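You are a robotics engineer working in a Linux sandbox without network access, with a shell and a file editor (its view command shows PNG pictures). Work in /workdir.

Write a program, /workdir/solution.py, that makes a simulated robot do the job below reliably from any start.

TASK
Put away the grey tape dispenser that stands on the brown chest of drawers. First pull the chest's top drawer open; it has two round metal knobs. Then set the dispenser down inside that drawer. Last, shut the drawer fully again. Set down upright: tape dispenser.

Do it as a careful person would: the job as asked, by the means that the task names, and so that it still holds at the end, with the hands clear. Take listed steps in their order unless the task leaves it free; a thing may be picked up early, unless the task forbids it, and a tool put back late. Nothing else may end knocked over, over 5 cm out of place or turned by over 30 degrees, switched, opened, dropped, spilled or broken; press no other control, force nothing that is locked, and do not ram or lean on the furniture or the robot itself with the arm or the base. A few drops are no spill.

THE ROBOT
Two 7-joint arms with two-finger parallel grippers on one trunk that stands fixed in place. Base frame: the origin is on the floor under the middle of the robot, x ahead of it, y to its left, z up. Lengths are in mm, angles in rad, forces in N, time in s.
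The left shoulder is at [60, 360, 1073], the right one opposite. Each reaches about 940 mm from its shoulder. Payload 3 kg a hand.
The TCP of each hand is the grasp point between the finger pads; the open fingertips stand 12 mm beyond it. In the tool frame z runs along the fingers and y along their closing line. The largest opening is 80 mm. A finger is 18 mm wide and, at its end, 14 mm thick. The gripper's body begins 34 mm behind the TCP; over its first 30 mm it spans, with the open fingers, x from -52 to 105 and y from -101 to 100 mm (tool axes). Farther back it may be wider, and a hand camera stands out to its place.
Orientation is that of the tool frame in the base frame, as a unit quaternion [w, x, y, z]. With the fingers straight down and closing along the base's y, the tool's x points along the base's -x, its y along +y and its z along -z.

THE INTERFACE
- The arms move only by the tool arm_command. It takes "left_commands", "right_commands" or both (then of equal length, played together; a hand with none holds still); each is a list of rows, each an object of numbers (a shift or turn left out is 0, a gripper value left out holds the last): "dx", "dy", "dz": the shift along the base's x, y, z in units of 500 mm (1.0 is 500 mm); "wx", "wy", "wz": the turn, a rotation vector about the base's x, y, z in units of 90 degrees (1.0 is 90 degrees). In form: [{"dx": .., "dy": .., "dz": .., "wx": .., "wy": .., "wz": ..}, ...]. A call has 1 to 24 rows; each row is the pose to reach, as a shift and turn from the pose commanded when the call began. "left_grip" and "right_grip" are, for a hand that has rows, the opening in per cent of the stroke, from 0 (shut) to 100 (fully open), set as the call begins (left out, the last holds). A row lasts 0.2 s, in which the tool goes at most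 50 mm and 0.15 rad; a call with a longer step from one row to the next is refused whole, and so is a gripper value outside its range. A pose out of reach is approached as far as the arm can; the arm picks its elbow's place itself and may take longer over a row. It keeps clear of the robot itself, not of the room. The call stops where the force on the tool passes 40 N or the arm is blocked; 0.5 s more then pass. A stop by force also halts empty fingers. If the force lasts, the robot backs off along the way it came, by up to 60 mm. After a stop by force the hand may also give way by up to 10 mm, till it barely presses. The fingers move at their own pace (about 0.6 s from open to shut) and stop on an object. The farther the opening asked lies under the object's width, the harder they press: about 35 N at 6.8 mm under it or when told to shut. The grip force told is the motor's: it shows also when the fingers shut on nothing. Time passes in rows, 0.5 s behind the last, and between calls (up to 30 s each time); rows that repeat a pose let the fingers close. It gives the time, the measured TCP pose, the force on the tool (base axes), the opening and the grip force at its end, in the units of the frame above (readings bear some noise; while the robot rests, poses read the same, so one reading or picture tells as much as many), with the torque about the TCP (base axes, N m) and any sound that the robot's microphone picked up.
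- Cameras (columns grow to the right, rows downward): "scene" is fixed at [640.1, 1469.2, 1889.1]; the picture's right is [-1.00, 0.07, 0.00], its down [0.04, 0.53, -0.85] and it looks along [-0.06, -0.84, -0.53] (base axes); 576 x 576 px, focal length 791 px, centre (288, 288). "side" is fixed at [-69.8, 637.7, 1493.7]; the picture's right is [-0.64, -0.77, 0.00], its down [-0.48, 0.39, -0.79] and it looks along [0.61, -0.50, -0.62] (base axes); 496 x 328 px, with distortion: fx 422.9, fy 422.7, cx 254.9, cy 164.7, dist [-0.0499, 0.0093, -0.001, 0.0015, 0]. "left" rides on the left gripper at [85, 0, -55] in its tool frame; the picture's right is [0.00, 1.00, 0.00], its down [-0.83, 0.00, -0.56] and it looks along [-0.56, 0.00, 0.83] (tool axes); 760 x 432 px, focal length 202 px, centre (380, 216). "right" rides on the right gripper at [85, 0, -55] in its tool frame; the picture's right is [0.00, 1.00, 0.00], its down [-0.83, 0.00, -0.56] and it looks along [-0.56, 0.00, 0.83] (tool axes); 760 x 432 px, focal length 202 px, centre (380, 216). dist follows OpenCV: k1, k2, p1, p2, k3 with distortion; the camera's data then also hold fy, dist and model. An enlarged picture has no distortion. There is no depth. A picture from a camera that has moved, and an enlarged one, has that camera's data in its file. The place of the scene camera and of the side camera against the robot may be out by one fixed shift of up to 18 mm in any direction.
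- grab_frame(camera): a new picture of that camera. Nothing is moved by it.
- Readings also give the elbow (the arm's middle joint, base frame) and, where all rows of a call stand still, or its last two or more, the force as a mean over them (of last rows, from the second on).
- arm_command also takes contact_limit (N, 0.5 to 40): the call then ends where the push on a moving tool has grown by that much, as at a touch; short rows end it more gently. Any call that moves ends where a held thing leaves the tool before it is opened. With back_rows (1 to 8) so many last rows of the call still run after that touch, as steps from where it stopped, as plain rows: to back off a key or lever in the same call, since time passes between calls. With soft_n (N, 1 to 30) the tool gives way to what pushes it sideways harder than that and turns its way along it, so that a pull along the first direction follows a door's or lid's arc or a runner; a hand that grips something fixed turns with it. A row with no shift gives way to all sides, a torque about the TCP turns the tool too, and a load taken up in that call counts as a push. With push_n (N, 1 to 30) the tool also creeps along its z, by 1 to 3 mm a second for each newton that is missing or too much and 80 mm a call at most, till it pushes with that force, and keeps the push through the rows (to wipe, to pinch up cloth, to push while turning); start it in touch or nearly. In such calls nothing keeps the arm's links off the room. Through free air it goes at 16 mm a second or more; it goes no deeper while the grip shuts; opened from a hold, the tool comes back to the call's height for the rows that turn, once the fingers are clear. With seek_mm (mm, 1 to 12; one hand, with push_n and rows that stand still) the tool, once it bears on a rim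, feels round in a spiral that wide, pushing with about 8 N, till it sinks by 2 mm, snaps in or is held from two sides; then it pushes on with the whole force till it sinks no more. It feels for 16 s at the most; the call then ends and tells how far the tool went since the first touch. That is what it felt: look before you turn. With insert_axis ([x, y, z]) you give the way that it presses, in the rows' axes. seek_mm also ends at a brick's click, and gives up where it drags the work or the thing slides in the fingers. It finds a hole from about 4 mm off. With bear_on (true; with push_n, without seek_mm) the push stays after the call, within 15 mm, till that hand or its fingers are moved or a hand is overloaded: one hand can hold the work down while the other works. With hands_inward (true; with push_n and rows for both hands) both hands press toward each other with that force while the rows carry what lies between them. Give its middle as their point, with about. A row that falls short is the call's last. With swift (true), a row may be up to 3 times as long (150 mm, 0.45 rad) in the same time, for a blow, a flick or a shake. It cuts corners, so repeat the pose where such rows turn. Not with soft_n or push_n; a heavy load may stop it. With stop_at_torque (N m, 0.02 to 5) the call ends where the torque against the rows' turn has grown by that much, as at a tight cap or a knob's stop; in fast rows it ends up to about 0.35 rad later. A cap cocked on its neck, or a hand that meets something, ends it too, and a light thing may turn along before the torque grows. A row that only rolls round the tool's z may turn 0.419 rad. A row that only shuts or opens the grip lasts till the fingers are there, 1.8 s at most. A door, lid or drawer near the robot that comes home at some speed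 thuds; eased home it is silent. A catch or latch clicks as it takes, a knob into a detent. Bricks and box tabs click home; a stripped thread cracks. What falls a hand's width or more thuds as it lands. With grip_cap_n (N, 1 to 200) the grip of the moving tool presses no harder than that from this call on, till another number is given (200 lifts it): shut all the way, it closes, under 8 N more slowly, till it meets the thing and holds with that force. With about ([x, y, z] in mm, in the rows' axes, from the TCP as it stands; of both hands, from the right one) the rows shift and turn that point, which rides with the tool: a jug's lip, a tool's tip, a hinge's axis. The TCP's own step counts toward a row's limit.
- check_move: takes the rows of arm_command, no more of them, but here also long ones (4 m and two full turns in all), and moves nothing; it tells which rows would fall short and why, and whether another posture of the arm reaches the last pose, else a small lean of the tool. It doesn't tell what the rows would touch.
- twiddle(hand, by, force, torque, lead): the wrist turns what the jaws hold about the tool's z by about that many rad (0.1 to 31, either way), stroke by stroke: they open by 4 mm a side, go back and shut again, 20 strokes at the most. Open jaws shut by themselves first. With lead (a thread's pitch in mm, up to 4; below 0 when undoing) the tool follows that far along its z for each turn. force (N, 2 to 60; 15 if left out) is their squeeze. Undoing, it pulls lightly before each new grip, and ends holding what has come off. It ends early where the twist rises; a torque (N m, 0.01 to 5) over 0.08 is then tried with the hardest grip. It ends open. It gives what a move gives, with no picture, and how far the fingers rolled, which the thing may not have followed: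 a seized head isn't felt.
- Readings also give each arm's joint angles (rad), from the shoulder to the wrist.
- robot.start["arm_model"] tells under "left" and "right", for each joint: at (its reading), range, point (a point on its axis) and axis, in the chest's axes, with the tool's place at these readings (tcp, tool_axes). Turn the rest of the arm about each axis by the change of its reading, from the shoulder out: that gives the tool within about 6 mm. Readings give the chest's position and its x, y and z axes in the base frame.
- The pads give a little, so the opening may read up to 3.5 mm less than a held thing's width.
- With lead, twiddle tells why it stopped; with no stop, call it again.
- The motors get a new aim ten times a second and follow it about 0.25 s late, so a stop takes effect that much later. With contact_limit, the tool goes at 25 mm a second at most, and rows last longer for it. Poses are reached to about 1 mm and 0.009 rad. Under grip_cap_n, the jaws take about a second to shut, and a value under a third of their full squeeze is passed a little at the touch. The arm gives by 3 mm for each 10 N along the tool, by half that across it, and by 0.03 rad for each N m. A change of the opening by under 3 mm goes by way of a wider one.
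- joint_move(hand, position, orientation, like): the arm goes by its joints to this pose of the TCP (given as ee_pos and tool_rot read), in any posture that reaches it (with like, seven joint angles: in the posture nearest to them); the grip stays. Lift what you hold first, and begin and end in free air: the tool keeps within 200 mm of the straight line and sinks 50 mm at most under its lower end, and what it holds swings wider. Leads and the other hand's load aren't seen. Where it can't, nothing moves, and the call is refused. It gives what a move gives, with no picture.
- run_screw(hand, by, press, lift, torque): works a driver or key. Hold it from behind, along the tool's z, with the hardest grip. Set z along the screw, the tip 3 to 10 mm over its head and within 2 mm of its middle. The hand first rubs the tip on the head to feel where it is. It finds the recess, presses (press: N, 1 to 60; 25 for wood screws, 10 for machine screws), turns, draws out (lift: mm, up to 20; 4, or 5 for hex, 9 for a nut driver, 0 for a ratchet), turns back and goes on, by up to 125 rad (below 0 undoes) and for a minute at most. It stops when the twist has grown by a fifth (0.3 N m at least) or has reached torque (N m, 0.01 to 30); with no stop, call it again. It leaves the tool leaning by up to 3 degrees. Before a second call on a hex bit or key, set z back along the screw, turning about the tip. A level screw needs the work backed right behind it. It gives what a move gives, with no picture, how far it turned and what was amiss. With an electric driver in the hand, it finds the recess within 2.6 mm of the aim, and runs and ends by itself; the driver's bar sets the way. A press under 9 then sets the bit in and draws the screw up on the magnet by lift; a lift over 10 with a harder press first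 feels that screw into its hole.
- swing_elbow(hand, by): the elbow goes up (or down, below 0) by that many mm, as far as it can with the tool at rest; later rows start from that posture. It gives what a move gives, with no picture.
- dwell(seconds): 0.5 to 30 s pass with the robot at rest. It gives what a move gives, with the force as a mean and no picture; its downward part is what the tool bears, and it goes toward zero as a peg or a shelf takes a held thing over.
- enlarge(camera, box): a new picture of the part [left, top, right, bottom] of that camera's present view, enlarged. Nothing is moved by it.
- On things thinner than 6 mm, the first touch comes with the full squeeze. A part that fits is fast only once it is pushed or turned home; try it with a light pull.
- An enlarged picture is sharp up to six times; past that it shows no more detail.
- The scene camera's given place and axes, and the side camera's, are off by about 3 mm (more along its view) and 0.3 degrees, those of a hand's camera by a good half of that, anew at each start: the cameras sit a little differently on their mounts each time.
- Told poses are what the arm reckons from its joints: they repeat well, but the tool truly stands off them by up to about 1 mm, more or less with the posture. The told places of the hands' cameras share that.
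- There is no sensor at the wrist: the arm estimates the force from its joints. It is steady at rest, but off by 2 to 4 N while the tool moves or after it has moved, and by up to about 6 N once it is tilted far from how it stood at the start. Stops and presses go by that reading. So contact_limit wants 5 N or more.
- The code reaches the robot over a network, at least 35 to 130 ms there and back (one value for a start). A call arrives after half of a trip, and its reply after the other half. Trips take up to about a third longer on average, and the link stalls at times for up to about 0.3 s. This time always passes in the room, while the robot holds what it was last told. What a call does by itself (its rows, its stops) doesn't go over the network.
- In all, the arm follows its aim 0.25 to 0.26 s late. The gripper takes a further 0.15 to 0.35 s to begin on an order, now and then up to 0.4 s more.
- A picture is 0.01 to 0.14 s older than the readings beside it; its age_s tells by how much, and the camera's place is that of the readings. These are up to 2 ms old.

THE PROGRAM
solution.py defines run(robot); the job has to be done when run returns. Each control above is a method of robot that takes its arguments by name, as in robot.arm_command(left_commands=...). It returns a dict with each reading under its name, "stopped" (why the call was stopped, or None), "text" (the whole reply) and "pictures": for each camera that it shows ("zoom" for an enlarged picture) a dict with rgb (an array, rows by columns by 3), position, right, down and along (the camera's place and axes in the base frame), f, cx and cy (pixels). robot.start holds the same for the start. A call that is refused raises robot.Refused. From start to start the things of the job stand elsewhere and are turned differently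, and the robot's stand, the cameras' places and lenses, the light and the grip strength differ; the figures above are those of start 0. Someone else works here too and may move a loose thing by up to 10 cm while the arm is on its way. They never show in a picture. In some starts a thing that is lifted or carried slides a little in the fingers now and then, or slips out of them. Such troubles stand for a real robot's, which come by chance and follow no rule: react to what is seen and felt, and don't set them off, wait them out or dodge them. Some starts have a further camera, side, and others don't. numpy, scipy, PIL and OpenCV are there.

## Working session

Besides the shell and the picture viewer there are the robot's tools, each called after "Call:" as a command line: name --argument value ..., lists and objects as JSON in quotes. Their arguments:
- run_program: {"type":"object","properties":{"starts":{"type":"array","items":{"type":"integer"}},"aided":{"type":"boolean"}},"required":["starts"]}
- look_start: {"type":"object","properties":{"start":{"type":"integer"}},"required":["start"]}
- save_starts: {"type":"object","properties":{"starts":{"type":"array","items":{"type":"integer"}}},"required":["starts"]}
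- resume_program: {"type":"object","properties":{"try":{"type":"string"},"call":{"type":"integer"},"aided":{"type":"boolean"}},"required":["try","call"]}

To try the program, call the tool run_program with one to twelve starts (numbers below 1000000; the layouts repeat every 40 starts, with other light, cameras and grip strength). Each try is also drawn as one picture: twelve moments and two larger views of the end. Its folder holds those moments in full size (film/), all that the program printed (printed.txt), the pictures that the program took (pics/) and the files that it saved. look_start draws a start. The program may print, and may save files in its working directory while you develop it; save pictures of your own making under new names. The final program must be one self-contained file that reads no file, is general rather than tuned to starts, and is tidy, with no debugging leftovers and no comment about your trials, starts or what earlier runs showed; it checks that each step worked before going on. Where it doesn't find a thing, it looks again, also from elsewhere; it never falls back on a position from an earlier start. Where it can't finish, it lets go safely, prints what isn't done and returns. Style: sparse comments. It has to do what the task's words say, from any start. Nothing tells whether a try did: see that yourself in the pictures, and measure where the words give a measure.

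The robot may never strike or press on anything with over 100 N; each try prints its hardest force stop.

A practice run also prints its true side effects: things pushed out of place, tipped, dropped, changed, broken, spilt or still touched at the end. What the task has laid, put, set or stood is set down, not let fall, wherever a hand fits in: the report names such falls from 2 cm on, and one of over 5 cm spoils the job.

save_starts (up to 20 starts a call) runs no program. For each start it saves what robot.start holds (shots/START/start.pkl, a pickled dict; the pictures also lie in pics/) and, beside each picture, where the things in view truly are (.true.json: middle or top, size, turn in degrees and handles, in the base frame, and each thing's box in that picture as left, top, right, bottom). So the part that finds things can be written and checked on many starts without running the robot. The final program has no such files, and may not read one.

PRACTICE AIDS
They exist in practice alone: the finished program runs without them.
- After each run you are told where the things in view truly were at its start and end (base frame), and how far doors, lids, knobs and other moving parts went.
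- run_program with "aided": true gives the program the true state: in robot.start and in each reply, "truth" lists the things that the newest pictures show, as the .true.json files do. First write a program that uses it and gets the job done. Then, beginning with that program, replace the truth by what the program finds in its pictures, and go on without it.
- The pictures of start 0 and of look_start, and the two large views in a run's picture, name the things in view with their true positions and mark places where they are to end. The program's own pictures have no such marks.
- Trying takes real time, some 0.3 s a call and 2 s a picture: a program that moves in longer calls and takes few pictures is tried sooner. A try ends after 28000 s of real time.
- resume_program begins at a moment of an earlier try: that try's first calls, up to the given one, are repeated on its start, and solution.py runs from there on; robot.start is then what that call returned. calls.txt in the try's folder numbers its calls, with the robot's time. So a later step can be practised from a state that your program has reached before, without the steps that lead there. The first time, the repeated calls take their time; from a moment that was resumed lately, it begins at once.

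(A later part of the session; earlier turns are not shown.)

```bash
cd /workdir && cat src/b2_vision.py src/c_plan.py
```

```text
def ring(count):
    angles = np.linspace(0, 2 * np.pi, count, endpoint=False)
    return np.column_stack([np.cos(angles), np.sin(angles)])


def spot_knob(view, guess, inward, within):
    """The point beside the guess on whose line of sight a knob's head lies, or None."""
    if not view.sees(guess[None])[0]:
        return None
    sight = unit(guess - view.origin)
    along = unit(inward - sight * (inward @ sight))
    across = np.cross(sight, along)
    short = np.hypot(KNOB_RADIUS * (inward @ sight), KNOB_DEPTH * (inward @ along))
    outline = ring(40) @ np.array([KNOB_RADIUS * across, short * along])
    normal = unit(ring(40) @ np.array([short * across, KNOB_RADIUS * along]))
    step = 1.5 * normal * max(1, np.linalg.norm(guess - view.origin) / view.f)
    line = np.arange(-within, within + 0.1, 0.75)
    places = guess + grid(line, line).reshape(-1, 2) @ np.array([across, along])
    inner, outer = (view.sample(view.log, places[:, None] + outline + s * step) for s in (-1, 1))
    seen = view.sees(places[:, None] + outline + step)
    greyer = np.clip((outer - inner) @ [1, -0.5, -0.5] / 0.1, -1, 1)
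    score = np.mean(seen * (contrast(outer - inner) + greyer), 1) / 2
    return places[score.argmax()] if score.max() > 0.5 else None


def meet(sightings, guess, trust):
    """The point nearest to the lines of sight, drawn toward the guess axis by axis."""
    matrix = guess.R @ np.diag(trust) @ guess.R.T
    vector = matrix @ guess.p
    for origin, point in sightings:
        sight = unit(point - origin)
        across = (np.eye(3) - np.outer(sight, sight)) * 150 / np.linalg.norm(point - origin)
        matrix, vector = matrix + across, vector + across @ point
    return np.linalg.solve(matrix, vector)


def top_points(cell, inset):
    return grid(np.arange(TOP_FRONT + inset, TOP_BACK - inset, cell),
                np.arange(inset - TOP_HALF, TOP_HALF - inset, cell), [TOP_Z])[:, :, 0]


def wood_colour(views, chest):
    points = chest.place(top_points(10, 10))
    samples = np.vstack([view.sample(np.dstack([view.red, view.yellow]), points)[view.sees(points)] for view in views])
    return np.percentile(samples, 60, axis=0) if len(samples) > 300 else None


def prism(outline, low, high):
    return np.array([(x, y, z) for x, z in outline for y in (low, high)], float)


SIDES = [np.vstack([WALL[(WALL[:, 0] >= a) & (WALL[:, 0] <= b)], [(a, 0), (b, 0)]])
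         for a, b in ((-75, -50), (-50, -36), (-36, 0), (0, 75))]
BODY = [prism(side, -HALF_WIDTH, HALF_WIDTH) for side in SIDES]
TAPE = [prism(ROLL_AT + ROLL_RADIUS * ring(14), -TAPE_HALF, TAPE_HALF),
        prism([CUTTER, ROLL_AT + (-5, ROLL_RADIUS)], -TAPE_HALF, TAPE_HALF)]
NEAR = {s: [prism(side, 21 * s, HALF_WIDTH * s) for side in SIDES] + [prism(ROLL_AT + 16 * ring(8), 10 * s, 21 * s)]
        for s in (-1, 1)}


class Sighting:
    """The part of a picture round a place, for comparing with drawings of the dispenser."""

    def __init__(self, view, place):
        self.view = view
        pixels = view.project(place + corners((-120, -120, -50), (120, 120, 40)))
        self.corner = np.clip(pixels.min(0), 0, None).astype(int)
        end = np.clip(pixels.max(0), self.corner + 1, 9999).astype(int)
        wood, self.tape, self.seen = (a[self.corner[1]:end[1], self.corner[0]:end[0]] for a in (view.wood, view.tape, view.seen))
        self.pixel_area = ((place - view.origin) @ view.axes[2] / view.f) ** 2
        other = self.seen - wood - self.tape
        self.gain = (0.4 * (other - wood) - self.tape, 2 * self.tape - wood)

    def drawing(self, pose):
        image = np.zeros(self.tape.shape, np.uint8)
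        side = pose.local(self.view.origin)[1]
        near = NEAR[np.sign(side)] if abs(side) > 21 else []
        for parts, label in ((BODY, 1), (TAPE, 2), (near, 1)):
            for part in parts if image.size else ():
                fill(image, self.view.project(pose.place(part)) - self.corner, label)
        return image

    def score(self, pose):
        image = self.drawing(pose)
        return self.pixel_area * (self.gain[0][image == 1].sum() + self.gain[1][image == 2].sum())

    def overlap(self, pose):
        drawn = (self.drawing(pose) == 2) * self.seen
        return self.pixel_area * np.array([np.minimum(drawn, self.tape).sum(), np.maximum(drawn, self.tape).sum()])


def fit_dispenser(views, poses):
    """The best upright pose near one of the given ones, and the share of tape that it explains."""
    sightings = [Sighting(view, poses[0].p + 50 * UP) for view in views]

    def score(pose):
        return sum(s.score(pose) for s in sightings)

    def refined(pose, size):
        return nudged(pose, climb(lambda x: score(nudged(pose, x)), size * np.array([1.0, 0.7, 1.0])))

    best = max((refined(pose, 10) for pose in sorted(poses, key=score)[-3:]), key=score)
    best = max([refined(best @ Pose([6, 0, 0], turn(UP, 180)), 8), refined(best, 3)], key=score)
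    both, either = sum(s.overlap(best) for s in sightings)
    return best, both / max(either, 500)


def find_dispenser(views, chest, level, low, high):
    """The dispenser standing at this level within a part of the chest's plan."""
    points = chest.place(grid(np.arange(low[0], high[0], 4), np.arange(low[1], high[1], 4), [level + 60])[:, :, 0])
    votes = sum(np.sqrt(cv2.GaussianBlur(view.sample(view.tape, points), (0, 0), 6)) for view in views)
    middle = points[np.unravel_index(votes.argmax(), votes.shape)] - 60 * UP
    return fit_dispenser(views, [Pose(middle, turn(UP, a)) @ Pose([-10, 0, 0], np.eye(3)) for a in range(0, 360, 15)])


def shade_gains(view, chest, dispenser):
    """For each shade, how far each pixel speaks for a thing of that shade on the top."""
    points, grey = chest.place(top_points(10, 10)), view.log.mean(-1)
    light = grey - np.median(view.sample(grey, points)[view.sees(points)])
    top = np.zeros(grey.shape, "f4")
    fill(top, view.project(points[(points - view.origin) @ view.axes[2] > 20]), 1)
    fill(top, view.project(dispenser.place(corners((-80, -34, 0), (80, 34, 66)))), 0)
    plain = (1 - view.wood - view.tape) * (1 - view.green)
    shades = dict(pale=plain * ramp(light, 0.1, 0.4), green=view.green,
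                  dark=np.maximum(plain * ramp(-light, -0.1, 0.2), ramp(-light, 0.4, 0.6) * (1 - view.green)))
    return {name: view.seen * top * (shade - 0.7 * view.wood * (1 - shade)) for name, shade in shades.items()}


def fit_thing(views, gains, chest, boxes):
    """Where on the top this shape covers the most gain, and the mean gain that it covers."""
    parts = [corners(*box) for box in boxes]
    size = np.vstack(parts).max(0)

    def covered(pose):
        total = np.zeros(2)
        for view, gain in zip(views, gains):
            image = np.zeros(gain.shape, np.uint8)
            for part in parts:
                fill(image, view.project(pose.place(part)), 1)
            area = np.clip((pose.p - view.origin) @ view.axes[2] / view.f, 0, None) ** 2
            total += area * cv2.countNonZero(image) * np.array([cv2.mean(gain, image)[0], cv2.mean(view.seen, image)[0]])
        return total

    points = chest.place(top_points(6, 10))
    votes = sum(view.sample(gain, points + z * UP) for view, gain in zip(views, gains) for z in np.linspace(0.2, 0.8, 4) * size[2])
    middle = points[np.unravel_index(cv2.GaussianBlur(votes, (0, 0), size[1] / 12).argmax(), votes.shape)]
    pose = Pose(middle, chest.R)
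    for step in (12, 4):
        pose = max((nudged(pose, (0, 0, a)) for a in range(0, 360, 15)), key=lambda pose: covered(pose)[0])
        pose = nudged(pose, climb(lambda x: covered(nudged(pose, x))[0], step * np.ones(3)))
    gain, area = covered(pose)
    return pose, gain / max(area, 2000)


class Things:
    """The other things on the top."""

    def __init__(self, views, chest, dispenser):
        gains = [shade_gains(view, chest, dispenser) for view in views]
        self.fits = {shade: fit_thing(views, [gain[shade] for gain in gains], chest, boxes) for shade, boxes in THINGS.items()}
        self.found = [(chest.inverse() @ pose, THINGS[shade]) for shade, (pose, fit) in self.fits.items() if fit > 0.1]

    def distance(self, points):
        nearest = np.full(points.shape[:-1], 999.0)
        for pose, boxes in self.found:
            at = pose.local(points)
            near = np.abs(at).max(-1) < 220
            nearest[near] = np.minimum.reduce([nearest[near]] + [box_distance(at[near], *box) for box in boxes])
        return nearest


class Clutter:
    """What lies on the open drawer's floor, as a cost for standing the dispenser somewhere."""
    CELL = 3.0

    def __init__(self, views, chest, pull):
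        low, high = (INSIDE_X - pull, -INSIDE_HALF), (TOP_FRONT, INSIDE_HALF)
        cells = grid(np.arange(low[0], high[0] + 30, self.CELL), np.arange(low[1], high[1], self.CELL), [FLOOR_Z + 3])[:, :, 0]
        self.chest, self.corner, points = chest, cells[0, 0], chest.place(cells)
        marks, looks = np.zeros(cells.shape[:2]), np.zeros(cells.shape[:2])
        for view in views:
            eye = chest.local(view.origin)
            rim = eye + (cells - eye) * (eye[2] - TOP_Z) / (eye[2] - FLOOR_Z)
            told = view.sees(points) & (box_distance(rim[..., :2], low, high) < -4) & (box_distance(cells[..., :2], low, (999, high[1])) < -6)
            flat = view.sample(view.log, points)
            edges = np.linalg.norm(np.dstack([ndimage.morphological_gradient(flat[..., c], 3) for c in range(3)]), axis=-1)
            marks, looks = marks + told * (edges > 0.25), looks + told
        self.marked = ndimage.binary_opening(marks > 0.4 * looks, np.ones((2, 2)))
        self.field = ndimage.distance_transform_edt(np.pad(~self.marked, (0, 1), constant_values=True)) * self.CELL

    def __call__(self, spot):
        foot = self.chest.local(spot.place(grid(np.linspace(-75, 75, 16), np.linspace(-29, 29, 7), [0])))
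        at = np.clip((foot - self.corner)[..., :2] / self.CELL, 0, np.array(self.marked.shape) - 1).astype(int)
        gaps = self.field[at[..., 0], at[..., 1]]
        return 3 * ramp(-gaps.min(), -30, -5) + 20 * ramp(np.sum(gaps < 4), 0, 3)


OPEN_HAND = hand_spheres(80)
DISPENSER = np.array([(x, y, 36, 18) for x in np.linspace(-61, 61, 6) for y in (-15, 15)], float)
SWINGS = (-1.2, -0.6, 0.0, 0.6, 1.2)


class Grip(NamedTuple):
    """The tool's lean along the dispenser, the pads' place on its sides, and the tool's lean across it."""
    lean: float
    x: float
    z: float
    flipped: bool = False
    roll: float = 0.0

    @property
    def pose(self):
        R = turn([1, 0, 0], self.roll) @ leaning(self.lean, self.flipped)
        return Pose([self.x, 0, self.z + abs(self.roll) / 4], R).back(PAD)


def both_ways(table, rolls=(0,)):
    return [Grip(*row, flipped, roll) for row in table for flipped in (False, True) for roll in rolls]


# Near its middle it can be carried; by an end it can only be slid.
CARRY_GRIPS = both_ways([(0, 10, 38), (15, 8, 36), (-15, 16, 40), (25, 10, 39), (-30, 22, 39.5), (-40, 24, 39)])
ENDS = [(lean, -65, 35) for lean in (0, 20, 40, 58)] + [(lean, 53, 29) for lean in (-22, -32, -45, -60)]
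SLIDE_GRIPS = (CARRY_GRIPS + both_ways(ENDS), both_ways(ENDS, (-22, -15, -8, 8, 15, 22)))


def raised(pose, z, shift=0):
    return Pose(np.append(pose.p[:2], z) + shift, pose.R)


def parked(arm):
    return Pose([330, 490 * arm.side, 1250], leaning(0))


class Planner:
    """Finds postures and routes that keep clear of the room and the robot."""

    def __init__(self, arms, chest):
        self.arms, self.chest, self.pull, self.things = arms, chest, 0.0, None
        self.rest = {hand: arm.solve(arm.at[None], parked(arm).p[None], leaning(0)[None], 30)[0]
                     for hand, arm in arms.items()}

    def room(self, points, things):
        at, front = self.chest.local(points), FACE_X - self.pull
        boxes = [((TOP_FRONT, -TOP_HALF, FRONT_TOP), (TOP_BACK, TOP_HALF, TOP_Z if things else TOP_Z + TALLEST)),
                 ((FACE_X, -TOP_HALF, 0), (TOP_BACK, TOP_HALF, FRONT_TOP)),
                 ((front, -TOP_HALF, 660), (INSIDE_X - self.pull, TOP_HALF, FRONT_TOP)),
                 ((front, -TOP_HALF, 660), (FACE_X, TOP_HALF, FLOOR_Z)),
                 ((front, -TOP_HALF, 660), (FACE_X, -INSIDE_HALF, FRONT_TOP)),
                 ((front, INSIDE_HALF, 660), (FACE_X, TOP_HALF, FRONT_TOP)), *SURROUNDINGS]
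        distances = [box_distance(at, *box) for box in boxes]
        return np.minimum.reduce(distances + ([things.distance(at)] if things else []))

    def clearance(self, hand, q, spheres, things=None):
        arm, other = self.arms[hand], next(name for name in HANDS if name != hand)
        centres, radii = arm.spheres(q, spheres)
        radii[len(spheres):] += 15
        own, far = (np.minimum(post_distance(centres, *self.arms[name].shoulder[:2], 95, 1100),
                               np.linalg.norm(centres - self.arms[name].shoulder, axis=-1) - 140) for name in (hand, other))
        own[:, -5:] = np.inf
        idle, sizes = self.arms[other].spheres(self.rest[other], IDLE_HAND)
        idle = (np.linalg.norm(centres[:, :, None] - idle[0], axis=-1) - sizes).min(2) - 25
        return (np.minimum.reduce([self.room(centres, things), box_distance(centres, *BEAM) - 8, own, far, idle]) - radii).min(1)

    def trace(self, hand, q, routes, spheres, things=None):
        """Follows each route from its posture as the arm would; gives the last postures and a cost."""
        arm, q = self.arms[hand], q.copy()
        room, slack = self.clearance(hand, q, spheres, things), arm.slack(q)
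        for leg in zip(*routes):
            live = np.flatnonzero((room > 3) & (slack > 0))
            if not len(live):
                break
            p, R = arm.forward(q[live])[:2]
            shift = np.array([leg[i].p for i in live]) - p
            spin = rotvec(np.array([leg[i].R for i in live]) @ R.transpose(0, 2, 1))
            count = int(max(np.linalg.norm(shift, axis=1).max() / 30, np.linalg.norm(spin, axis=1).max() / 0.2)) + 1
            for part in np.arange(1, count + 1) / count:
                q[live], error = arm.solve(q[live], p + part * shift, Rotation.from_rotvec(part * spin).as_matrix() @ R, 3)
                room[live] = np.minimum(room[live], self.clearance(hand, q[live], spheres, things))
                slack[live] = np.minimum(slack[live], np.where(error < 4e-3, arm.slack(q[live]), -1))
        elbow = arm.forward(q)[2][:, 3, 2]
        cost = 2 * ramp(-room, -18, -3) + 2 * ramp(-slack, -0.35, 0) + ramp(-elbow, -1350, -1100)
        return q, np.where((room > 3) & (slack > 0), cost, np.inf)

    def reach(self, hand, routes, spheres, things=None, swings=SWINGS):
        """Postures at the routes' first poses that get to their ends: those, the last ones, route and cost."""
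        q, index = self.arms[hand].postures([route[0] for route in routes], swings)
        if not len(q):
            return q, q, index, np.zeros(0)
        last, cost = self.trace(hand, q, [routes[i] for i in index], spheres, things)
        good = np.isfinite(cost)
        return q[good], last[good], index[good], cost[good]

    def travel_cost(self, start, goal):
        return 0.15 * np.abs(goal - start) @ [1, 1, 1, 1, 0.7, 0.7, 0.5]

    def ways(self, hand, start, goal):
        """Clear ways through the joints' space, each as its postures, the shortest first."""
        arm, random = self.arms[hand], np.random.default_rng(0)
        middle = (start + goal) / 2
        vias = np.vstack([middle, self.rest[hand], middle + random.normal(size=(200, 7)) * np.linspace(0.1, 0.7, 200)[:, None]])
        vias, parts = np.clip(vias, arm.low + 0.1, arm.high - 0.1), np.linspace(0, 1, 13)[1:, None]
        need = min(40, self.clearance(hand, np.array([start, goal]), OPEN_HAND).min() - 3)
        for via in sorted(vias, key=lambda v: np.linalg.norm(v - start) + np.linalg.norm(v - goal)):
            if self.clearance(hand, np.vstack([start + parts * (via - start), via + parts * (goal - via)]), OPEN_HAND).min() > need:
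                yield [goal] if np.allclose(via, middle) else [via, goal]

    def knob(self, side, pull):
        return self.chest @ Pose([-pull, side * KNOB_Y, KNOB_Z], np.eye(3))

    def knob_route(self, knob, tilt, roll):
        """Poses on the knob, beside it, above the drawer's front and high over it."""
        rolled = knob @ Pose([0, 0, 0], turn([1, 0, 0], roll))
        on = rolled @ Pose([0, 0, 0], leaning(tilt, camera_ahead=tilt > 60)).back(PAD)
        beside, out = on + rolled.R @ [-15, 0, 50], -self.chest.local(knob.p)[0]
        return [on, beside, raised(beside, 910), raised(beside, HOVER_Z, (out / 3 - 30) * knob.R[:, 0])]

    def knob_options(self):
        """Ways to pull the drawer out far enough, the best first."""
        holds = list(itertools.product((1, -1), (37, 45, 55, 63, 72), range(-60, 61, 15)))
        options = []
        for hand in HANDS:
            shut = [self.knob_route(self.knob(side, 0), *rest) for side, *rest in holds]
            q, hover, index, cost = self.reach(hand, shut, OPEN_HAND)
            for pull in PULLS if len(q) else ():
                out = [self.knob_route(self.knob(side, pull), *rest) for side, *rest in holds]
                pulled, pulling = self.trace(hand, q, [out[i][:1] for i in index], hand_spheres(35))
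                opened = copy.copy(self)
                opened.pull = pull
                leaving = opened.trace(hand, pulled, [out[i][1:] for i in index], OPEN_HAND)[1]
                total = cost + pulling + leaving + self.travel_cost(self.rest[hand], hover) + (PULLS[0] - pull) / 12
                options += [(total[k] + abs(holds[i][2]) / 60, hand, hover[k], pull, *holds[i])
                            for k, i in enumerate(index) if np.isfinite(total[k])]
        return sorted(options, key=lambda option: option[0])

    def view_options(self, eye, target, postures):
        """Postures that put a hand's camera near the eye's place, facing the target."""
        options = []
        for hand, arm in self.arms.items():
            poses, moved = [], []
            for nearer, swing, offset in itertools.product((0, 70, 140, 220, 320), (0, -30, 30), (18, 32)):
                at = eye + nearer * unit((arm.shoulder - eye) * [1, 1, 0])
                sight = target - at
                heading = np.degrees(np.arctan2(sight[1], sight[0]))
                R = turn(UP, heading + swing) @ leaning(np.degrees(np.arctan2(np.hypot(*sight[:2]), -sight[2])) - offset)
                poses.append(Pose(at - R @ CAMERA_AT, R))
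                moved.append(nearer / 50 + abs(swing) / 60 + (32 - offset) / 20)
            q, _, index, cost = self.reach(hand, [[pose] for pose in poses], OPEN_HAND, swings=(0.0,))
            cost += self.travel_cost(postures[hand], q) + np.array(moved)[index] + self.switch_cost(hand, postures)
            options += [(c, hand, posture) for c, posture in zip(cost, q)]
        return sorted(options, key=lambda option: option[0])

    def switch_cost(self, hand, postures):
        return sum(2.0 * (np.abs(q - self.rest[name]).max() > 0.3) for name, q in postures.items() if name != hand)

    def grip_route(self, hand, dispenser, grip):
        """Poses on the dispenser, just off it and high over it."""
        on = dispenser @ grip.pose
        near = raised(on.back(45), dispenser.p[2] + 97)
        return [on, near, raised(near, HOVER_Z, 50 * unit((self.arms[hand].shoulder - on.p) * [1, 1, 0]))]

    def grip_options(self, dispensers, grips, swings=SWINGS):
        """Ways to take hold of the dispenser at any of these places, the best first."""
        choices = list(itertools.product(range(len(dispensers)), grips))
        awkward = np.array([abs(grip.lean) / 25 + abs(grip.roll) / 5 for _, grip in choices])
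        options = []
        for hand in HANDS:
            routes = [self.grip_route(hand, dispensers[k], grip) for k, grip in choices]
            q, hover, index, cost = self.reach(hand, routes, OPEN_HAND, self.things, swings)
            cost += self.travel_cost(self.rest[hand], hover) + awkward[index]
            options += [(cost[j], hand, hover[j], q[j], *choices[i]) for j, i in enumerate(index)]
        return sorted(options, key=lambda option: option[0])

    def holding(self, grip):
        held = np.column_stack([grip.pose.local(DISPENSER[:, :3]), DISPENSER[:, 3]])
        return np.vstack([hand_spheres(2 * HALF_WIDTH), held])

    def spots(self, grip):
        """Places on the open drawer's floor that hand and dispenser can be lowered to."""
        spheres, spots = self.holding(grip), []
        for heading in range(0, 360, 15):
            at = (Pose([0, 0, FLOOR_Z], turn(UP, heading)) @ grip.pose).place(spheres[:, :3])
            x, radii = (values[at[:, 2] - spheres[:, 3] < TOP_Z - 15] for values in (at[:, 0], spheres[:, 3]))
            first, last = INSIDE_X - self.pull - (x - radii).min(), TOP_FRONT - (x + radii).max()
            places = (first + last) / 2 + np.array([0, -20, 20] if last - first > 70 else [0])
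            spots += [self.chest @ Pose([x, y, FLOOR_Z], turn(UP, heading))
                      for x in places for y in range(-210, 211, 70) if last - first > 6]
        return spots

    def carry_route(self, dispenser, spot, grip, height):
        """Poses of the hand: lifted, over the spot, on it, over it again and high up."""
        lifted, over = (raised(pose, TOP_Z + height) @ grip.pose for pose in (dispenser, spot))
        return [lifted, over, spot @ grip.pose, over, raised(over, max(HOVER_Z, over.p[2]))]

    def carry_options(self, dispenser, clutter):
        """Ways to carry the dispenser into the drawer, the best first."""
        options, tried = [], set()
        for cost, hand, hover, q, _, grip in self.grip_options([dispenser], CARRY_GRIPS):
            spots = self.spots(grip)
            if (hand, grip) in tried or not spots or (options and len(tried) >= 4):
                continue
            tried.add((hand, grip))
            cost += np.array([clutter(spot) + np.dot(dispenser.gap(spot), [1 / 300, 0.6]) for spot in spots])
            for height in (45, TALLEST + 15):
                routes = [self.carry_route(dispenser, spot, grip, height) for spot in spots]
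                total = cost + self.trace(hand, np.tile(q, (len(spots), 1)), routes, self.holding(grip), self.things)[1]
                if np.isfinite(total.min()):
                    options.append((total.min() + height / 50, hand, hover, grip, spots[total.argmin()], height))
        return sorted(options, key=lambda option: option[0])

    def slide_options(self, dispenser):
        """Ways to slide the dispenser over the top to where it can be picked up."""
        def free(pose):
            body = self.chest.local(pose.place(DISPENSER[:, :3]))
            inside = -box_distance(body[:, :2], (TOP_FRONT, -TOP_HALF), (TOP_BACK, TOP_HALF)).max()
            return min(inside - 5, self.things.distance(body).min() - 18)

        moves = itertools.product((-130, -65, 0, 65, 130), (-100, -50, 0, 50, 100), (-35, 0, 35))
        goals = [goal for goal in (nudged(dispenser, move) for move in moves if any(move)) if free(goal) > 12
                 and min(free(dispenser.toward(goal, t)) for t in (0.2, 0.4, 0.6, 0.8)) > min(8, free(dispenser) - 3)]
        if not goals:
            return []
        after = np.array([min(np.linalg.norm(goal.p - arm.shoulder) for arm in self.arms.values()) / 30 for goal in goals])
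        for cost, *_, k, _ in self.grip_options(goals, CARRY_GRIPS[:8], (0.0,)):
            after[k] = min(after[k], 2 * cost)
        after += [np.dot(dispenser.gap(goal), [1 / 150, 1]) for goal in goals]
        options = []
        for grips in SLIDE_GRIPS:
            for cost, hand, hover, q, _, grip in self.grip_options([dispenser], grips)[:12]:
                routes = [self.grip_route(hand, goal, grip._replace(roll=0)) for goal in goals]
                total = cost + after + self.trace(hand, np.tile(q, (len(goals), 1)), routes, OPEN_HAND, self.things)[1]
                if np.isfinite(total.min()):
                    options.append((total.min(), hand, hover, grip, goals[total.argmin()]))
            if options:
                break
        return sorted(options, key=lambda option: option[0])
```

```bash
cd /workdir && cat src/d_job.py src/z_dev.py; cat th.py brief.sh
```

```text
class Body:
    """The robot's controls, in poses and millimetres."""

    def __init__(self, robot):
        self.robot, self.state = robot, dict(robot.start)
        self.arms = {hand: Arm(robot.start, hand) for hand in HANDS}

    def call(self, control, **arguments):
        try:
            reply = getattr(self.robot, control)(**arguments)
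        except self.robot.Refused as refusal:
            raise Failure(f"{control} was refused: {refusal}") from None
        self.state.update(reply)
        return reply

    def pose(self, hand):
        return Pose(self.state[f"{hand}_ee_pos"], Rotation.from_quat(np.roll(self.state[f"{hand}_tool_rot"], -1)).as_matrix())

    def joints(self, hand):
        return np.array(self.state[f"{hand}_joint angles"])

    def force(self, hand):
        return np.array(self.state[f"{hand}_force"])

    def opening(self, hand):
        return self.state[f"{hand}_opening"]

    def view(self, hand):
        picture = self.call("grab_frame", camera=hand)["pictures"][hand]
        return View(picture, self.pose(hand), self.opening(hand))

    def grip(self, hand, percent):
        self.call("arm_command", **{f"{hand}_commands": [{}], f"{hand}_grip": percent})
        return self.opening(hand)

    def glide(self, hand, goal, step=30, **options):
        """Goes straight to the goal, easing in and out; tells why it stopped on the way, or None."""
        start = self.pose(hand)
        far, angle = start.gap(goal)
        count = int(np.pi / 2 * max(far, 260 * angle) / step) + 1
        if count > 24:
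            return self.glide(hand, start.toward(goal, 0.5), step, **options) or self.glide(hand, goal, step, **options)
        whole = np.append((goal.p - start.p) / 500, rotvec(goal.R @ start.R.T) / (np.pi / 2))
        parts = (1 - np.cos(np.pi * np.arange(1, count + 1) / count)) / 2
        rows = [dict(zip(("dx", "dy", "dz", "wx", "wy", "wz"), (part * whole).tolist())) for part in parts]
        return self.call("arm_command", **{f"{hand}_commands": rows}, **options)["stopped"]

    def move(self, hand, goal, step=30, **options):
        stopped = None
        for _ in range(2):
            if not stopped and np.any(self.pose(hand).gap(goal) > (2.5, 0.03)):
                stopped = self.glide(hand, goal, step, **options)
        far, angle = self.pose(hand).gap(goal)
        if far > 6 or angle > 0.06:
            raise Failure(f"the {hand} hand stayed {far:.0f} mm from its goal ({stopped or 'out of reach'})")

    def swing(self, hand, goal):
        """Goes by the joints, in stages short enough to keep to the straight way."""
        start = self.joints(hand)
        count = int(np.max(np.abs(goal - start) / [0.9, 0.7, 0.9, 0.7, 1.2, 1.0, 1.8])) + 1
        for q in np.linspace(start, goal, count + 1)[1:]:
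            p, R = self.arms[hand].forward(q[None])[:2]
            reply = self.call("joint_move", hand=hand, position=p[0].tolist(), like=q.tolist(),
                              orientation=np.roll(Rotation.from_matrix(R[0]).as_quat(), 1).tolist())
            if reply["stopped"]:
                raise Failure(f"the {hand} arm was stopped: {reply['stopped']}")


class Job(Body):
    def __init__(self, robot):
        super().__init__(robot)
        self.planner, self.wood, self.hold, self.dispenser = None, {}, None, None

    def find_chest(self):
        views = {hand: [View(self.robot.start["pictures"][hand], self.pose(hand), self.opening(hand))] for hand in HANDS}
        for ahead, inward, spin in ((0, 0, 0), (150, 120, 35), (150, 120, -35)):
            for hand, arm in self.arms.items():
                if ahead:
                    self.move(hand, Pose(parked(arm).p + [ahead, -arm.side * inward, 60], turn(UP, spin) @ leaning(0)))
                    views[hand].append(self.view(hand))
                self.move(hand, parked(arm), 45, **{f"{hand}_grip": 100})
                if not ahead:
                    views[hand].append(self.view(hand))
            chest, support = find_chest(sum(views.values(), []))
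            self.wood = {hand: wood_colour(views[hand], chest) for hand in HANDS}
            if np.sort(support)[1] > 0.3 and support.min() > 0.15 and all(c is not None for c in self.wood.values()):
                self.planner = Planner(self.arms, chest)
                return
        raise Failure("the chest was not found")

    def look(self, hand):
        view = self.view(hand)
        view.classify(*self.wood[hand])
        return view

    def travel(self, hand, goal):
        """Brings one arm to a posture in free air, after the other has made room."""
        for name in HANDS:
            if name != hand and np.abs(self.joints(name) - self.planner.rest[name][0]).max() > 0.3:
                self.travel_alone(name, self.planner.rest[name][0])
        self.travel_alone(hand, goal)

    def travel_alone(self, hand, goal):
        trouble = Failure(f"the {hand} arm has no clear way")
        for attempt in range(3):
            way = next(itertools.islice(self.planner.ways(hand, self.joints(hand), goal), 8 * attempt, None), None)
            try:
                for q in way or ():
                    self.swing(hand, q)
            except Failure as failure:
                trouble = failure
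            if np.abs(self.joints(hand) - goal).max() < 0.25:
                return
        raise trouble

    def travel_to_any(self, options):
        """Goes to the first option's posture that can be reached, and gives the rest of that option."""
        trouble = Failure("there is no way to reach it")
        for _, hand, posture, *rest in options[:6]:
            try:
                self.travel(hand, posture)
                return (hand, *rest)
            except Failure as failure:
                trouble = failure
        raise trouble

    def pass_knob(self, stages):
        """Goes through these poses of the knob's route, and finds the knob from them."""
        hand, side, tilt, roll = self.hold
        knob = guess = self.planner.knob(side, self.planner.pull)
        sightings = []
        for stage in stages:
            self.move(hand, self.planner.knob_route(knob, tilt, roll)[stage], 20)
            view = self.view(hand)
            point = spot_knob(view, knob.p, knob.R[:, 0], 24)
            if point is not None:
                sightings.append((view.origin, point))
                knob = Pose(meet(sightings, guess, (0.02, 0.001, 0.4)), guess.R)
        return knob

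    def slide_drawer(self, goal):
        """Takes the drawer by its knob to the goal; to shut it, on till it bears."""
        (hand, side, tilt, roll), planner = self.hold, self.planner
        knob = self.pass_knob((3, 2, 1))
        if planner.pull:
            planner.pull = -planner.chest.local(knob.p)[0]
        else:
            planner.chest += (knob.p - planner.knob(side, 0).p) * [1, 1, 0]
        try:
            self.move(hand, planner.knob_route(knob, tilt, roll)[0], 10, contact_limit=12)
            unloaded, start, began, inward = self.force(hand), self.pose(hand), planner.pull, knob.R[:, 0]
            if abs(self.grip(hand, 0) - 2 * KNOB_RADIUS) > 5:
                raise Failure("the fingers missed the knob")
            stops = np.linspace(began, max(goal, 6), 1 + int(np.ceil(abs(goal - began) / 100)))[1:]
            for stop in [*stops, *([] if goal else [None] * 12)]:
                push = self.force(hand) - unloaded
                if stop is None and push @ inward < -22:
                    break
                shift = GIVE * (push - inward * (push @ inward)) + (1.5 if stop is None else planner.pull - stop) * inward
                stopped = self.glide(hand, self.pose(hand) + shift, 14)
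                planner.pull = began - (self.pose(hand).p - start.p) @ inward
                if stopped or self.opening(hand) < KNOB_RADIUS:
                    break
            self.glide(hand, self.pose(hand) + GIVE * (self.force(hand) - unloaded))
        finally:
            self.grip(hand, 100)
            planner.pull = -planner.chest.local(self.pass_knob((1, 2, 3)).p)[0]

    def open_drawer(self):
        options = self.planner.knob_options()
        hand, pull, *rest = self.travel_to_any(options)
        self.hold = (hand, *rest)
        for _ in range(4):
            try:
                self.slide_drawer(pull)
            except Failure as failure:
                print("Trying again:", failure)
            if self.planner.pull > pull - 8:
                self.over_knob = self.joints(hand)
                return
        raise Failure("the drawer would not open")

    def shut_drawer(self):
        self.travel(self.hold[0], self.over_knob)
        for _ in range(4):
            try:
                self.slide_drawer(0)
            except Failure as failure:
                print("Trying again:", failure)
            if self.planner.pull < 4:
                return
        raise Failure("the drawer would not shut")

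    def look_from(self, eye, target):
        postures = {hand: self.joints(hand) for hand in HANDS}
        chest = self.planner.chest
        return self.look(*self.travel_to_any(self.planner.view_options(chest.place(eye), chest.place(target), postures)))

    def survey(self):
        """Finds the dispenser, the things round it and what lies in the drawer."""
        chest, pull = self.planner.chest, self.planner.pull
        sides = sorted((-170, 250), key=lambda y: np.linalg.norm(self.pose(self.hold[0]).p - chest.place([0, y, 1000])))
        views = [self.look_from((30 - pull / 2, y, 1190), (60, 0.7 * y, 880)) for y in sides]
        plan = (TOP_FRONT, -TOP_HALF), (TOP_BACK, TOP_HALF)
        dispenser, fit = find_dispenser(views, chest, TOP_Z, *plan)
        over = chest.local(dispenser.p) if fit > 0.3 else np.array([230, 0, TOP_Z])
        views.append(self.look_from(over + (-50, 30, 330), over + (20, 30, 0)))
        dispenser, fit = find_dispenser(views, chest, TOP_Z, *plan)
        if fit < 0.4:
            raise Failure("the dispenser was not found")
        self.planner.things = Things(views, chest, dispenser)
        return dispenser, Clutter(views, chest, pull)

    def take_dispenser(self, hand, dispenser, grip):
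        for stage in (2, 1):
            self.move(hand, self.planner.grip_route(hand, dispenser, grip)[stage], 15)
            seen, fit = fit_dispenser([self.look(hand)], [dispenser])
            if fit < 0.4 or np.any(dispenser.gap(seen) > (15, 0.2)):
                raise Failure("the dispenser is no longer where it was")
            dispenser = seen
        self.move(hand, dispenser @ grip.pose, 10, contact_limit=10)
        if not 33 < self.grip(hand, 0) < 68:
            raise Failure("the fingers missed the dispenser")
        return dispenser

    def let_go(self, hand):
        self.grip(hand, 100)
        if self.pose(hand).p[2] < HOVER_Z - 20:
            self.glide(hand, self.pose(hand) + 45 * UP, 15)
            shift = 50 * unit((self.arms[hand].shoulder - self.pose(hand).p) * [1, 1, 0]) * (self.pose(hand).p[2] > TOP_Z)
            self.glide(hand, raised(self.pose(hand), HOVER_Z, shift))

    def slide(self, dispenser):
        hand, grip, goal = self.travel_to_any(self.planner.slide_options(dispenser))
        try:
            self.take_dispenser(hand, dispenser, grip)
            self.move(hand, raised(goal @ grip._replace(roll=0).pose, self.pose(hand).p[2]), 8)
        finally:
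            self.let_go(hand)

    def carry(self, dispenser, options):
        hand, grip, spot, height = self.travel_to_any(options)
        try:
            dispenser = self.take_dispenser(hand, dispenser, grip)
            lifted, over, down = self.planner.carry_route(dispenser, spot, grip, height)[:3]
            for pose, step in ((lifted, 12), (over, 22), (down + 35 * UP, 16)):
                self.move(hand, pose, step)
                self.look(hand)
                if self.opening(hand) < 2 * HALF_WIDTH - 8:
                    raise Failure("the dispenser slipped out of the fingers")
            self.glide(hand, down + -5 * UP, 8, contact_limit=12)
        finally:
            self.let_go(hand)
        seen, fit = fit_dispenser([self.look(hand)], [spot])
        return fit > 0.4

    def put_away(self):
        for _ in range(8):
            try:
                dispenser, clutter = self.survey()
                options = self.planner.carry_options(dispenser, clutter)
                if not options:
                    self.slide(dispenser)
                elif self.carry(dispenser, options) or True:
                    return
            except Failure as failure:
                print("Trying again:", failure)
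        raise Failure("the dispenser could not be put into the drawer")


def run(robot):
    job = Job(robot)
    steps = [("find the chest", job.find_chest), ("open the drawer", job.open_drawer),
             ("set the dispenser down in it", job.put_away), ("shut the drawer", job.shut_drawer)]
    for done, (_, step) in enumerate(steps):
        try:
            step()
        except Failure as failure:
            print(f"Stopped: {failure}. Not done: {', '.join(name for name, _ in steps[done:])}.")
            return
    print("The dispenser stands in the top drawer, and the drawer is shut.")


# ---- development only
import pickle as _pk, time as _tm
np.set_printoptions(suppress=True, linewidth=220, precision=1)
_LOG = []
_TRUTH = {}
_call = Body.call
def _c(self, control, **a):
    try:
        r = _call(self, control, **a)
    except Failure as f:
        print('   !!', f); raise
    for t in r.get('truth') or []: _TRUTH[t['name']] = t
    h = a.get('hand') or a.get('camera') or ('left' if 'left_commands' in a else 'right')
    if control == 'grab_frame':
        _LOG.append(dict(hand=h, picture=dict(r['pictures'][h]), p=self.pose(h).p, R=self.pose(h).R, opening=self.opening(h), truth=r.get('truth'), clock=self.state['clock']))
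        t = [t for t in r.get('truth') or [] if t['name'] == 'tape dispenser']
        print('  %.1f view#%d %s' % (self.state['clock'], len(_LOG) - 1, h), *[(x['centre'], x['yaw'], x['tilt'], x['foot_top_z']) for x in t])
    else:
        extra = {k: v for k, v in a.items() if k.endswith('grip') or k == 'contact_limit'}
        print('  %.1f %s %s' % (r['clock'], control[:5], h[0]), self.pose(h).p, 'F', self.force(h), 'op', self.opening(h), 'q', self.joints(h), np.round(a['like'], 1) if 'like' in a else '', extra or '', r['stopped'] or '', 'SHORT' if 'short' in r['text'] or 'reach' in r['text'] else '')
        if r['stopped'] or 'heard' in r['text']: print('     TEXT', [l for l in r['text'].split('\n') if not l.startswith(('left', 'right', 'chest', 'clock'))])
    return r
Body.call = _c
def _show(v):
    if isinstance(v, Pose): return '<%s %.1f>' % (v.p, v.heading)
    if isinstance(v, (tuple, list)) and not isinstance(v, Grip): return '(' + ', '.join(_show(x) for x in v[:7]) + ')'
    if isinstance(v, np.ndarray): return str(np.round(v, 2).tolist())
    if isinstance(v, float): return '%.2f' % v
    return str(v)[:70]
def _wrap(owner, name, first=False):
    f = owner[name] if isinstance(owner, dict) else getattr(owner, name)
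    def g(*a, **k):
        t = _tm.process_time(); r = f(*a, **k)
        print('*', name, _show((len(r), r[0]) if first and r else r), '%.1fs' % (_tm.process_time() - t)); return r
    if isinstance(owner, dict): owner[name] = g
    else: setattr(owner, name, g)
for _n in ('find_chest', 'spot_knob', 'fit_dispenser'): _wrap(globals(), _n)
for _n in ('knob_options', 'carry_options', 'slide_options'): _wrap(Planner, _n, True)
for _n in ('pass_knob',): _wrap(Job, _n)
_ti = Things.__init__
def _t(self, views, chest, *a):
    _ti(self, views, chest, *a); o = '* things'
    for sh, (pose, fit) in self.fits.items():
        t = _TRUTH.get(dict(pale='mug', dark='hole punch', green='folded cleaning cloth')[sh])
        if t:
            e = nudged(Pose([*t['centre'][:2], 880], turn(UP, t['yaw'])), (-19 * (sh == 'pale'), 0, 0)).inverse() @ pose
            o += ' | %s err %s %.0f fit %.2f' % (sh, e.p[:2], e.heading if sh != 'green' else (e.heading + 45) % 90 - 45, fit)
        else: o += ' | %s at %s fit %.2f' % (sh, chest.local(pose.p)[:2], fit)
    print(o)
Things.__init__ = _t
_init = Job.__init__
def _i(self, robot):
    _init(self, robot); globals()['_JOB'] = self
Job.__init__ = _i
_run = run
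def run(robot):
    try:
        _run(robot)
    finally:
        P = _JOB.planner
        _pk.dump(dict(log=_LOG, wood=_JOB.wood, chest=P and (P.chest.p, P.chest.R)), open('log.pkl', 'wb'))
from tv import *
import pickle
def runviews(run, idx):
    d=pickle.load(open(f'runs/{run}/log.pkl','rb')); C=Pose(*d['chest']); vs=[]
    for i in idx:
        e=d['log'][i]; v=View(e['picture'],Pose(e['p'],e['R']),e['opening']); v.classify(*d['wood'][e['hand']]); v.rgb=e['picture']['rgb']; vs.append(v)
    return d,C,vs
def hullpic(T,C,D,vs,name):
    h=(T.solid*np.arange(1,T.solid.shape[2]+1)).max(2)
    im=cv2.applyColorMap((h*255/T.solid.shape[2]).astype('u1'),cv2.COLORMAP_JET); im[h==0]=255
    im=cv2.resize(im,None,fx=5,fy=5,interpolation=cv2.INTER_NEAREST)
    px=lambda p:((C.local(p)[...,:2]-T.corner[:2])/T.CELL*5+2.5)[...,::-1]
    cv2.polylines(im,[px(D.place([(-75,-29,0),(75,-29,0),(75,29,0),(-75,29,0)])).astype(np.int32)],True,(0,0,0),1)
    for v in vs: cv2.circle(im,tuple(px(v.origin).astype(int).tolist()),5,(255,0,255),2)
    im=im[::-1,::-1]
    rows=[]
    for v in vs:
        a=v.rgb[...,::-1]; b=(np.dstack([v.tape,v.wood,v.seen*0.3])*255).astype('u1'); rows.append(np.hstack([a,b]))
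    out=np.vstack(rows); top=np.zeros((im.shape[0],out.shape[1],3),'u1'); top[:,:im.shape[1]]=im
    cv2.imwrite(name,np.vstack([top,out]))
if __name__=='__main__':
    run=sys.argv[1]; idx=list(map(int,sys.argv[2:]))
    d,C,vs=runviews(run,idx)
    D,fit=find_dispenser(vs,C,TOP_Z,(TOP_FRONT,-TOP_HALF),(TOP_BACK,TOP_HALF)); print(D.p,D.heading,fit)
    hullpic(Things(vs,C,D),C,D,vs,f'pics/hull_{run}.png')
#!/bin/bash
for r in "$@"; do echo "== $r"; grep -v "^  [0-9.]* \(joint\|arm_c\) .*\] *\({[^}]*}\)\? *$" runs/$r/printed.txt | grep -v "view#\|spot_knob\|TEXT \[\"stopped in row" | sed 's/ q \[[^]]*\]//; s/ hand): the force on the tool changed.*//' | cut -c1-220; done
```

```bash
cd /workdir && ls runs | tail -20; ls runs/012_start32; cat runs/012_start32/calls.txt | head -5; grep -n "TEXT" runs/012_start32/printed.txt | cut -c1-400; grep -n "TEXT" runs/012_start20/printed.txt | cut -c1-400; cat runs/012_start32/*.txt | grep -i -m5 "side effect\|fell\|dropped"
```

```text
008_start2
009_start2
010_start0
010_start1
010_start7
010_start9
011_start1
011_start15
011_start18
011_start22
011_start24
011_start26
012_start15
012_start18
012_start20
012_start22
012_start23
012_start27
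012_start32
012_start35
calls.txt
film
film.png
log.pkl
pics
printed.txt
solution.py
1 2.8 s arm_command
2 2.9 s grab_frame
3 6.8 s arm_command
4 6.9 s grab_frame
5 16.7 s joint_move
85:     TEXT ['heard: thud', 'stopped in row 17 (right hand): the held thing left the tool; the commanded pose is now the measured one']
85:     TEXT ['heard: thud', 'stopped in row 16 (right hand): the held thing left the tool; the commanded pose is now the measured one']
```

```bash
cd /workdir && sed -n '/carry_options/,/Trying again/p' runs/012_start32/printed.txt | cut -c1-230 | head -40;  sed -n '/carry_options/,/Trying again/p' runs/012_start20/printed.txt | cut -c1-230 | head -60; grep -n "click" runs/012*/printed.txt | cut -c1-300
```

```text
* carry_options () 0.1s
* slide_options (12, (7.39, right, [-0.07, 0.52, 0.48, 1.53, -0.45, 0.85, 0.55], Grip(lean=20, x=-65, z=35, flipped=False, roll=0), <[773.7 -73.1 880. ] 0.9>)) 1.6s
  63.2 joint r [ 775.  -137.3 1060.4] F [-0.7  0.2  0.3] op 80.0 q [-0.1  0.5  0.5  1.5 -0.5  0.8  0.6] [-0.1  0.5  0.5  1.5 -0.4  0.8  0.6]   
  63.2 view#11 right ([904.0, -122.0, 916.0], 1.0, 0, [880.0, 952.0])
* fit_dispenser (<[ 904.2 -120.9  880. ] -0.0>, 0.76) 0.0s
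  66.1 arm_c r [ 822.8 -120.1  976.9] F [1.1 0.2 2.1] op 80.0 q [ 0.   0.8  0.4  1.3 -0.5  0.8  0.6]    
  66.1 view#12 right ([855.0, -81.0, 916.0], -2.0, 0, [880.0, 952.0])
* fit_dispenser (<[1077.2 -151.7  880. ] 90.3>, 0.00) 0.1s
  67.0 arm_c r [ 822.9 -120.6  977. ] F [-0.2  0.   2.7] op 80.0 q [ 0.   0.8  0.4  1.3 -0.5  0.8  0.6]  {'right_grip': 100}  
  68.5 arm_c r [ 822.6 -121.  1021.3] F [0.7 0.8 1.9] op 80.0 q [ 0.   0.7  0.4  1.3 -0.5  0.9  0.6]    
  69.8 arm_c r [ 775.1 -136.1 1060.3] F [1.2 0.  1.3] op 80.0 q [-0.   0.5  0.5  1.5 -0.4  0.8  0.6]    
Trying again: the dispenser is no longer where it was
* carry_options (4, (6.27, right, [0.45, 0.56, -0.1, 1.43, -0.17, 0.76, -2.63], Grip(lean=25, x=10, z=39, flipped=True, roll=0), <[485.4 -71.2 715. ] -60.1>, 45)) 4.8s
  86.9 joint r [ 794.5  -99.3 1116.6] F [-1.1 -0.6 -0.8] op 80.0 q [ 0.5  0.6 -0.2  1.2 -0.   1.  -1.3] [ 0.5  0.6 -0.2  1.2  0.   1.  -1.3]   
  89.5 joint r [ 798.4  -95.9 1059.8] F [-0.4  1.3  1.8] op 80.0 q [ 0.4  0.6 -0.1  1.4 -0.2  0.8 -2.6] [ 0.4  0.6 -0.1  1.4 -0.2  0.8 -2.6]   
  89.5 view#16 right ([855.0, -81.0, 916.0], -2.0, 0, [880.0, 952.0])
* fit_dispenser (<[855.  -82.2 880. ] -1.6>, 0.87) 0.0s
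  92.3 arm_c r [844.9 -81.7 977.3] F [-0.3 -0.6  2.8] op 80.0 q [ 0.4  0.8 -0.1  1.2 -0.1  0.7 -2.6]    
  92.3 view#17 right ([855.0, -81.0, 916.0], -2.0, 0, [880.0, 952.0])
* fit_dispenser (<[855.5 -82.9 880. ] -2.0>, 0.85) 0.1s
  95.7 arm_c r [863.7 -83.8 921.6] F [-0.6 -0.6  0.8] op 80.0 q [ 0.4  1.  -0.1  1.1 -0.1  0.7 -2.6]  {'contact_limit': 10}  
  97.3 arm_c r [863.6 -83.  921.6] F [-0.4  1.6  1.4] op 57.9 q [ 0.4  1.  -0.1  1.1 -0.1  0.7 -2.6]  {'right_grip': 0}  
  99.1 arm_c r [864.8 -83.5 965.6] F [ 0.6 -0.3 -3.8] op 57.9 q [ 0.4  0.9 -0.1  1.  -0.1  0.8 -2.7]    
  99.1 view#18 right ([856.0, -83.0, 960.0], -2.0, 0, [924.0, 996.0])
  102.5 arm_c r [677.3 -81.2 967.5] F [ 0.4  0.7 -5.4] op 57.9 q [ 0.8  0.4 -0.4  1.9 -0.4  0.7 -1.8]    
  105.8 arm_c r [489.2 -78.6 966.3] F [ 1.2  0.  -4.9] op 57.9 q [ 1.1  0.1 -0.4  2.3 -0.5  0.9 -1.1]    
  105.8 view#19 right ([485.0, -71.0, 961.0], -60.0, 1, [924.0, 997.0])
  109.8 arm_c r [490.2 -78.8 801.2] F [-0.2  1.2  1.8] op 0.0 q [ 1.1  0.5 -0.4  2.3 -0.5  0.6 -1. ]   stopped in row 17 (right hand): the held thing left the tool; the commanded pose is now the measured one 
     TEXT ['heard: thud', 'stopped in row 17 (right hand): the held thing left the tool; the commanded pose is now the measured one']
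  111.3 arm_c r [490.2 -78.9 801.6] F [-1.2  1.6  3.6] op 80.0 q [ 1.1  0.5 -0.4  2.3 -0.5  0.6 -1. ]  {'right_grip': 100}  
  112.9 arm_c r [489.8 -79.  846.2] F [ 0.4 -0.2  0.6] op 80.0 q [ 1.1  0.4 -0.4  2.3 -0.5  0.7 -1. ]    
  115.8 arm_c r [ 489.6  -78.9 1060.2] F [-0.5  0.7  0.4] op 80.0 q [ 1.1 -0.  -0.4  2.2 -0.5  1.2 -1.1]    
Trying again: the right hand stayed 9 mm from its goal (stopped in row 17 (right hand): the held thing left the tool; the commanded pose is now the measured one)
* carry_options (8, (6.83, right, [-0.47, 0.63, 0.97, 1.68, -0.87, 0.67, -2.56], Grip(lean=-30, x=22, z=39.5, flipped=False, roll=0), <[472.1 -49.  715. ] 119.9>, 45)) 2.9s
  64.5 joint r [ 759.5 -263.5 1107.9] F [-0.9  0.2  2.5] op 79.9 q [-0.1  0.4  0.4  1.5 -0.4  1.1 -1.3] [-0.1  0.4  0.4  1.5 -0.4  1.1 -1.3]   
  67.0 joint r [ 763.7 -112.6 1060.4] F [-4.6 -1.3  0.3] op 79.9 q [-0.4  0.6  0.9  1.7 -0.8  0.7 -2.6] [-0.5  0.6  1.   1.7 -0.9  0.7 -2.6]   
  67.0 view#11 right ([855.0, -85.0, 916.0], -164.0, 0, [880.0, 952.0])
* fit_dispenser (<[854.8 -85.1 880. ] -164.2>, 0.85) 0.0s
  69.9 arm_c r [811.2 -97.9 976.4] F [-3.  -0.5  0.5] op 79.9 q [-0.3  0.8  0.8  1.5 -1.   0.6 -2.5]    
  69.9 view#12 right ([862.0, -20.0, 916.0], -160.0, 0, [880.0, 952.0])
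* fit_dispenser (<[860.5 -18.9 880. ] -160.4>, 0.86) 0.1s
  70.8 arm_c r [811.  -97.8 976.3] F [-2.7 -0.1  0.4] op 79.9 q [-0.3  0.8  0.8  1.5 -1.   0.6 -2.5]  {'right_grip': 100}  
  72.4 arm_c r [ 810.3  -97.6 1021. ] F [-3.4 -0.2  0.6] op 79.9 q [-0.3  0.8  0.8  1.5 -0.9  0.7 -2.6]    
  73.8 arm_c r [ 762.9 -114.  1060.7] F [-4.  -1.3 -0.3] op 79.9 q [-0.5  0.6  1.   1.7 -0.8  0.7 -2.6]    
Trying again: the dispenser is no longer where it was
* carry_options (8, (7.04, right, [0.05, 0.54, 0.43, 1.57, -0.43, 0.58, -2.81], Grip(lean=-30, x=22, z=39.5, flipped=False, roll=0), <[472.2  21.  715. ] 119.9>, 45)) 1.7s
  91.8 joint r [ 752.3  -61.8 1105.8] F [-3.4 -1.9  1.8] op 79.9 q [ 0.2  0.5  0.3  1.4 -0.3  0.9 -1.3] [ 0.2  0.5  0.3  1.4 -0.3  0.9 -1.3]   
  94.6 joint r [ 774.3  -53.2 1059.7] F [-3.9 -1.1  2.1] op 79.9 q [ 0.   0.5  0.4  1.6 -0.4  0.6 -2.8] [ 0.   0.5  0.4  1.6 -0.4  0.6 -2.8]   
  94.6 view#16 right ([862.0, -20.0, 916.0], -160.0, 0, [880.0, 952.0])
* fit_dispenser (<[860.9 -20.3 880. ] -160.3>, 0.86) 0.0s
  97.2 arm_c r [817.9 -35.2 977.2] F [-3.6 -1.2  0.8] op 79.9 q [ 0.1  0.8  0.4  1.4 -0.5  0.5 -2.8]    
  97.2 view#17 right ([862.0, -20.0, 916.0], -160.0, 0, [880.0, 952.0])
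* fit_dispenser (<[860.8 -20.3 880. ] -160.0>, 0.88) 0.1s
  100.7 arm_c r [838.6 -28.9 922.2] F [-4.1 -1.1  1.7] op 79.9 q [ 0.2  1.   0.4  1.2 -0.5  0.5 -2.8]  {'contact_limit': 10}  
  102.4 arm_c r [838.5 -28.5 922.2] F [-6.7 -1.5  2.1] op 58.1 q [ 0.2  1.   0.4  1.2 -0.5  0.5 -2.8]  {'right_grip': 0}  
  104.1 arm_c r [839.1 -28.7 966.5] F [-5.6 -1.1 -4.6] op 58.1 q [ 0.1  0.9  0.4  1.2 -0.5  0.6 -2.8]    
  104.1 view#18 right ([863.0, -21.0, 960.0], -160.0, 0, [924.0, 997.0])
  107.7 arm_c r [649.9   6.6 966.8] F [-1.8 -0.2 -4.8] op 58.1 q [ 0.5  0.4  0.1  1.8 -0.7  0.7 -1.6]    
  111.1 arm_c r [460.3  41.2 968.1] F [ 1.2 -0.3 -5.6] op 58.1 q [ 0.8  0.3  0.1  2.  -0.5  1.2 -0.9]    
  111.1 view#19 right ([472.0, 19.0, 959.0], 120.0, 4, [918.0, 1001.0])
  114.8 arm_c r [460.9  41.  814.3] F [-1.2 -0.7  0.5] op 0.0 q [ 0.8  0.6  0.1  2.  -0.7  0.9 -0.7]   stopped in row 16 (right hand): the held thing left the tool; the commanded pose is now the measured one 
     TEXT ['heard: thud', 'stopped in row 16 (right hand): the held thing left the tool; the commanded pose is now the measured one']
  116.3 arm_c r [461.   40.8 814.7] F [-2.  -1.6  0.4] op 79.9 q [ 0.8  0.6  0.1  2.  -0.7  0.9 -0.7]  {'right_grip': 100}  
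  117.9 arm_c r [460.5  41.4 860.2] F [-1.  -2.  -0.3] op 79.9 q [ 0.8  0.5  0.1  2.  -0.6  1.  -0.7]    
  120.6 arm_c r [ 460.5   41.  1059.8] F [-0.5 -1.9 -0.1] op 79.9 q [ 0.8  0.2  0.1  1.9 -0.5  1.4 -1. ]    
Trying again: the right hand stayed 22 mm from its goal (stopped in row 16 (right hand): the held thing left the tool; the commanded pose is now the measured one)
runs/012_start15/printed.txt:126:     TEXT ['heard: click']
runs/012_start18/printed.txt:134:     TEXT ['heard: click']
runs/012_start22/printed.txt:117:     TEXT ['heard: click']
runs/012_start23/printed.txt:89:     TEXT ['heard: click']
runs/012_start27/printed.txt:115:     TEXT ['heard: click']
```

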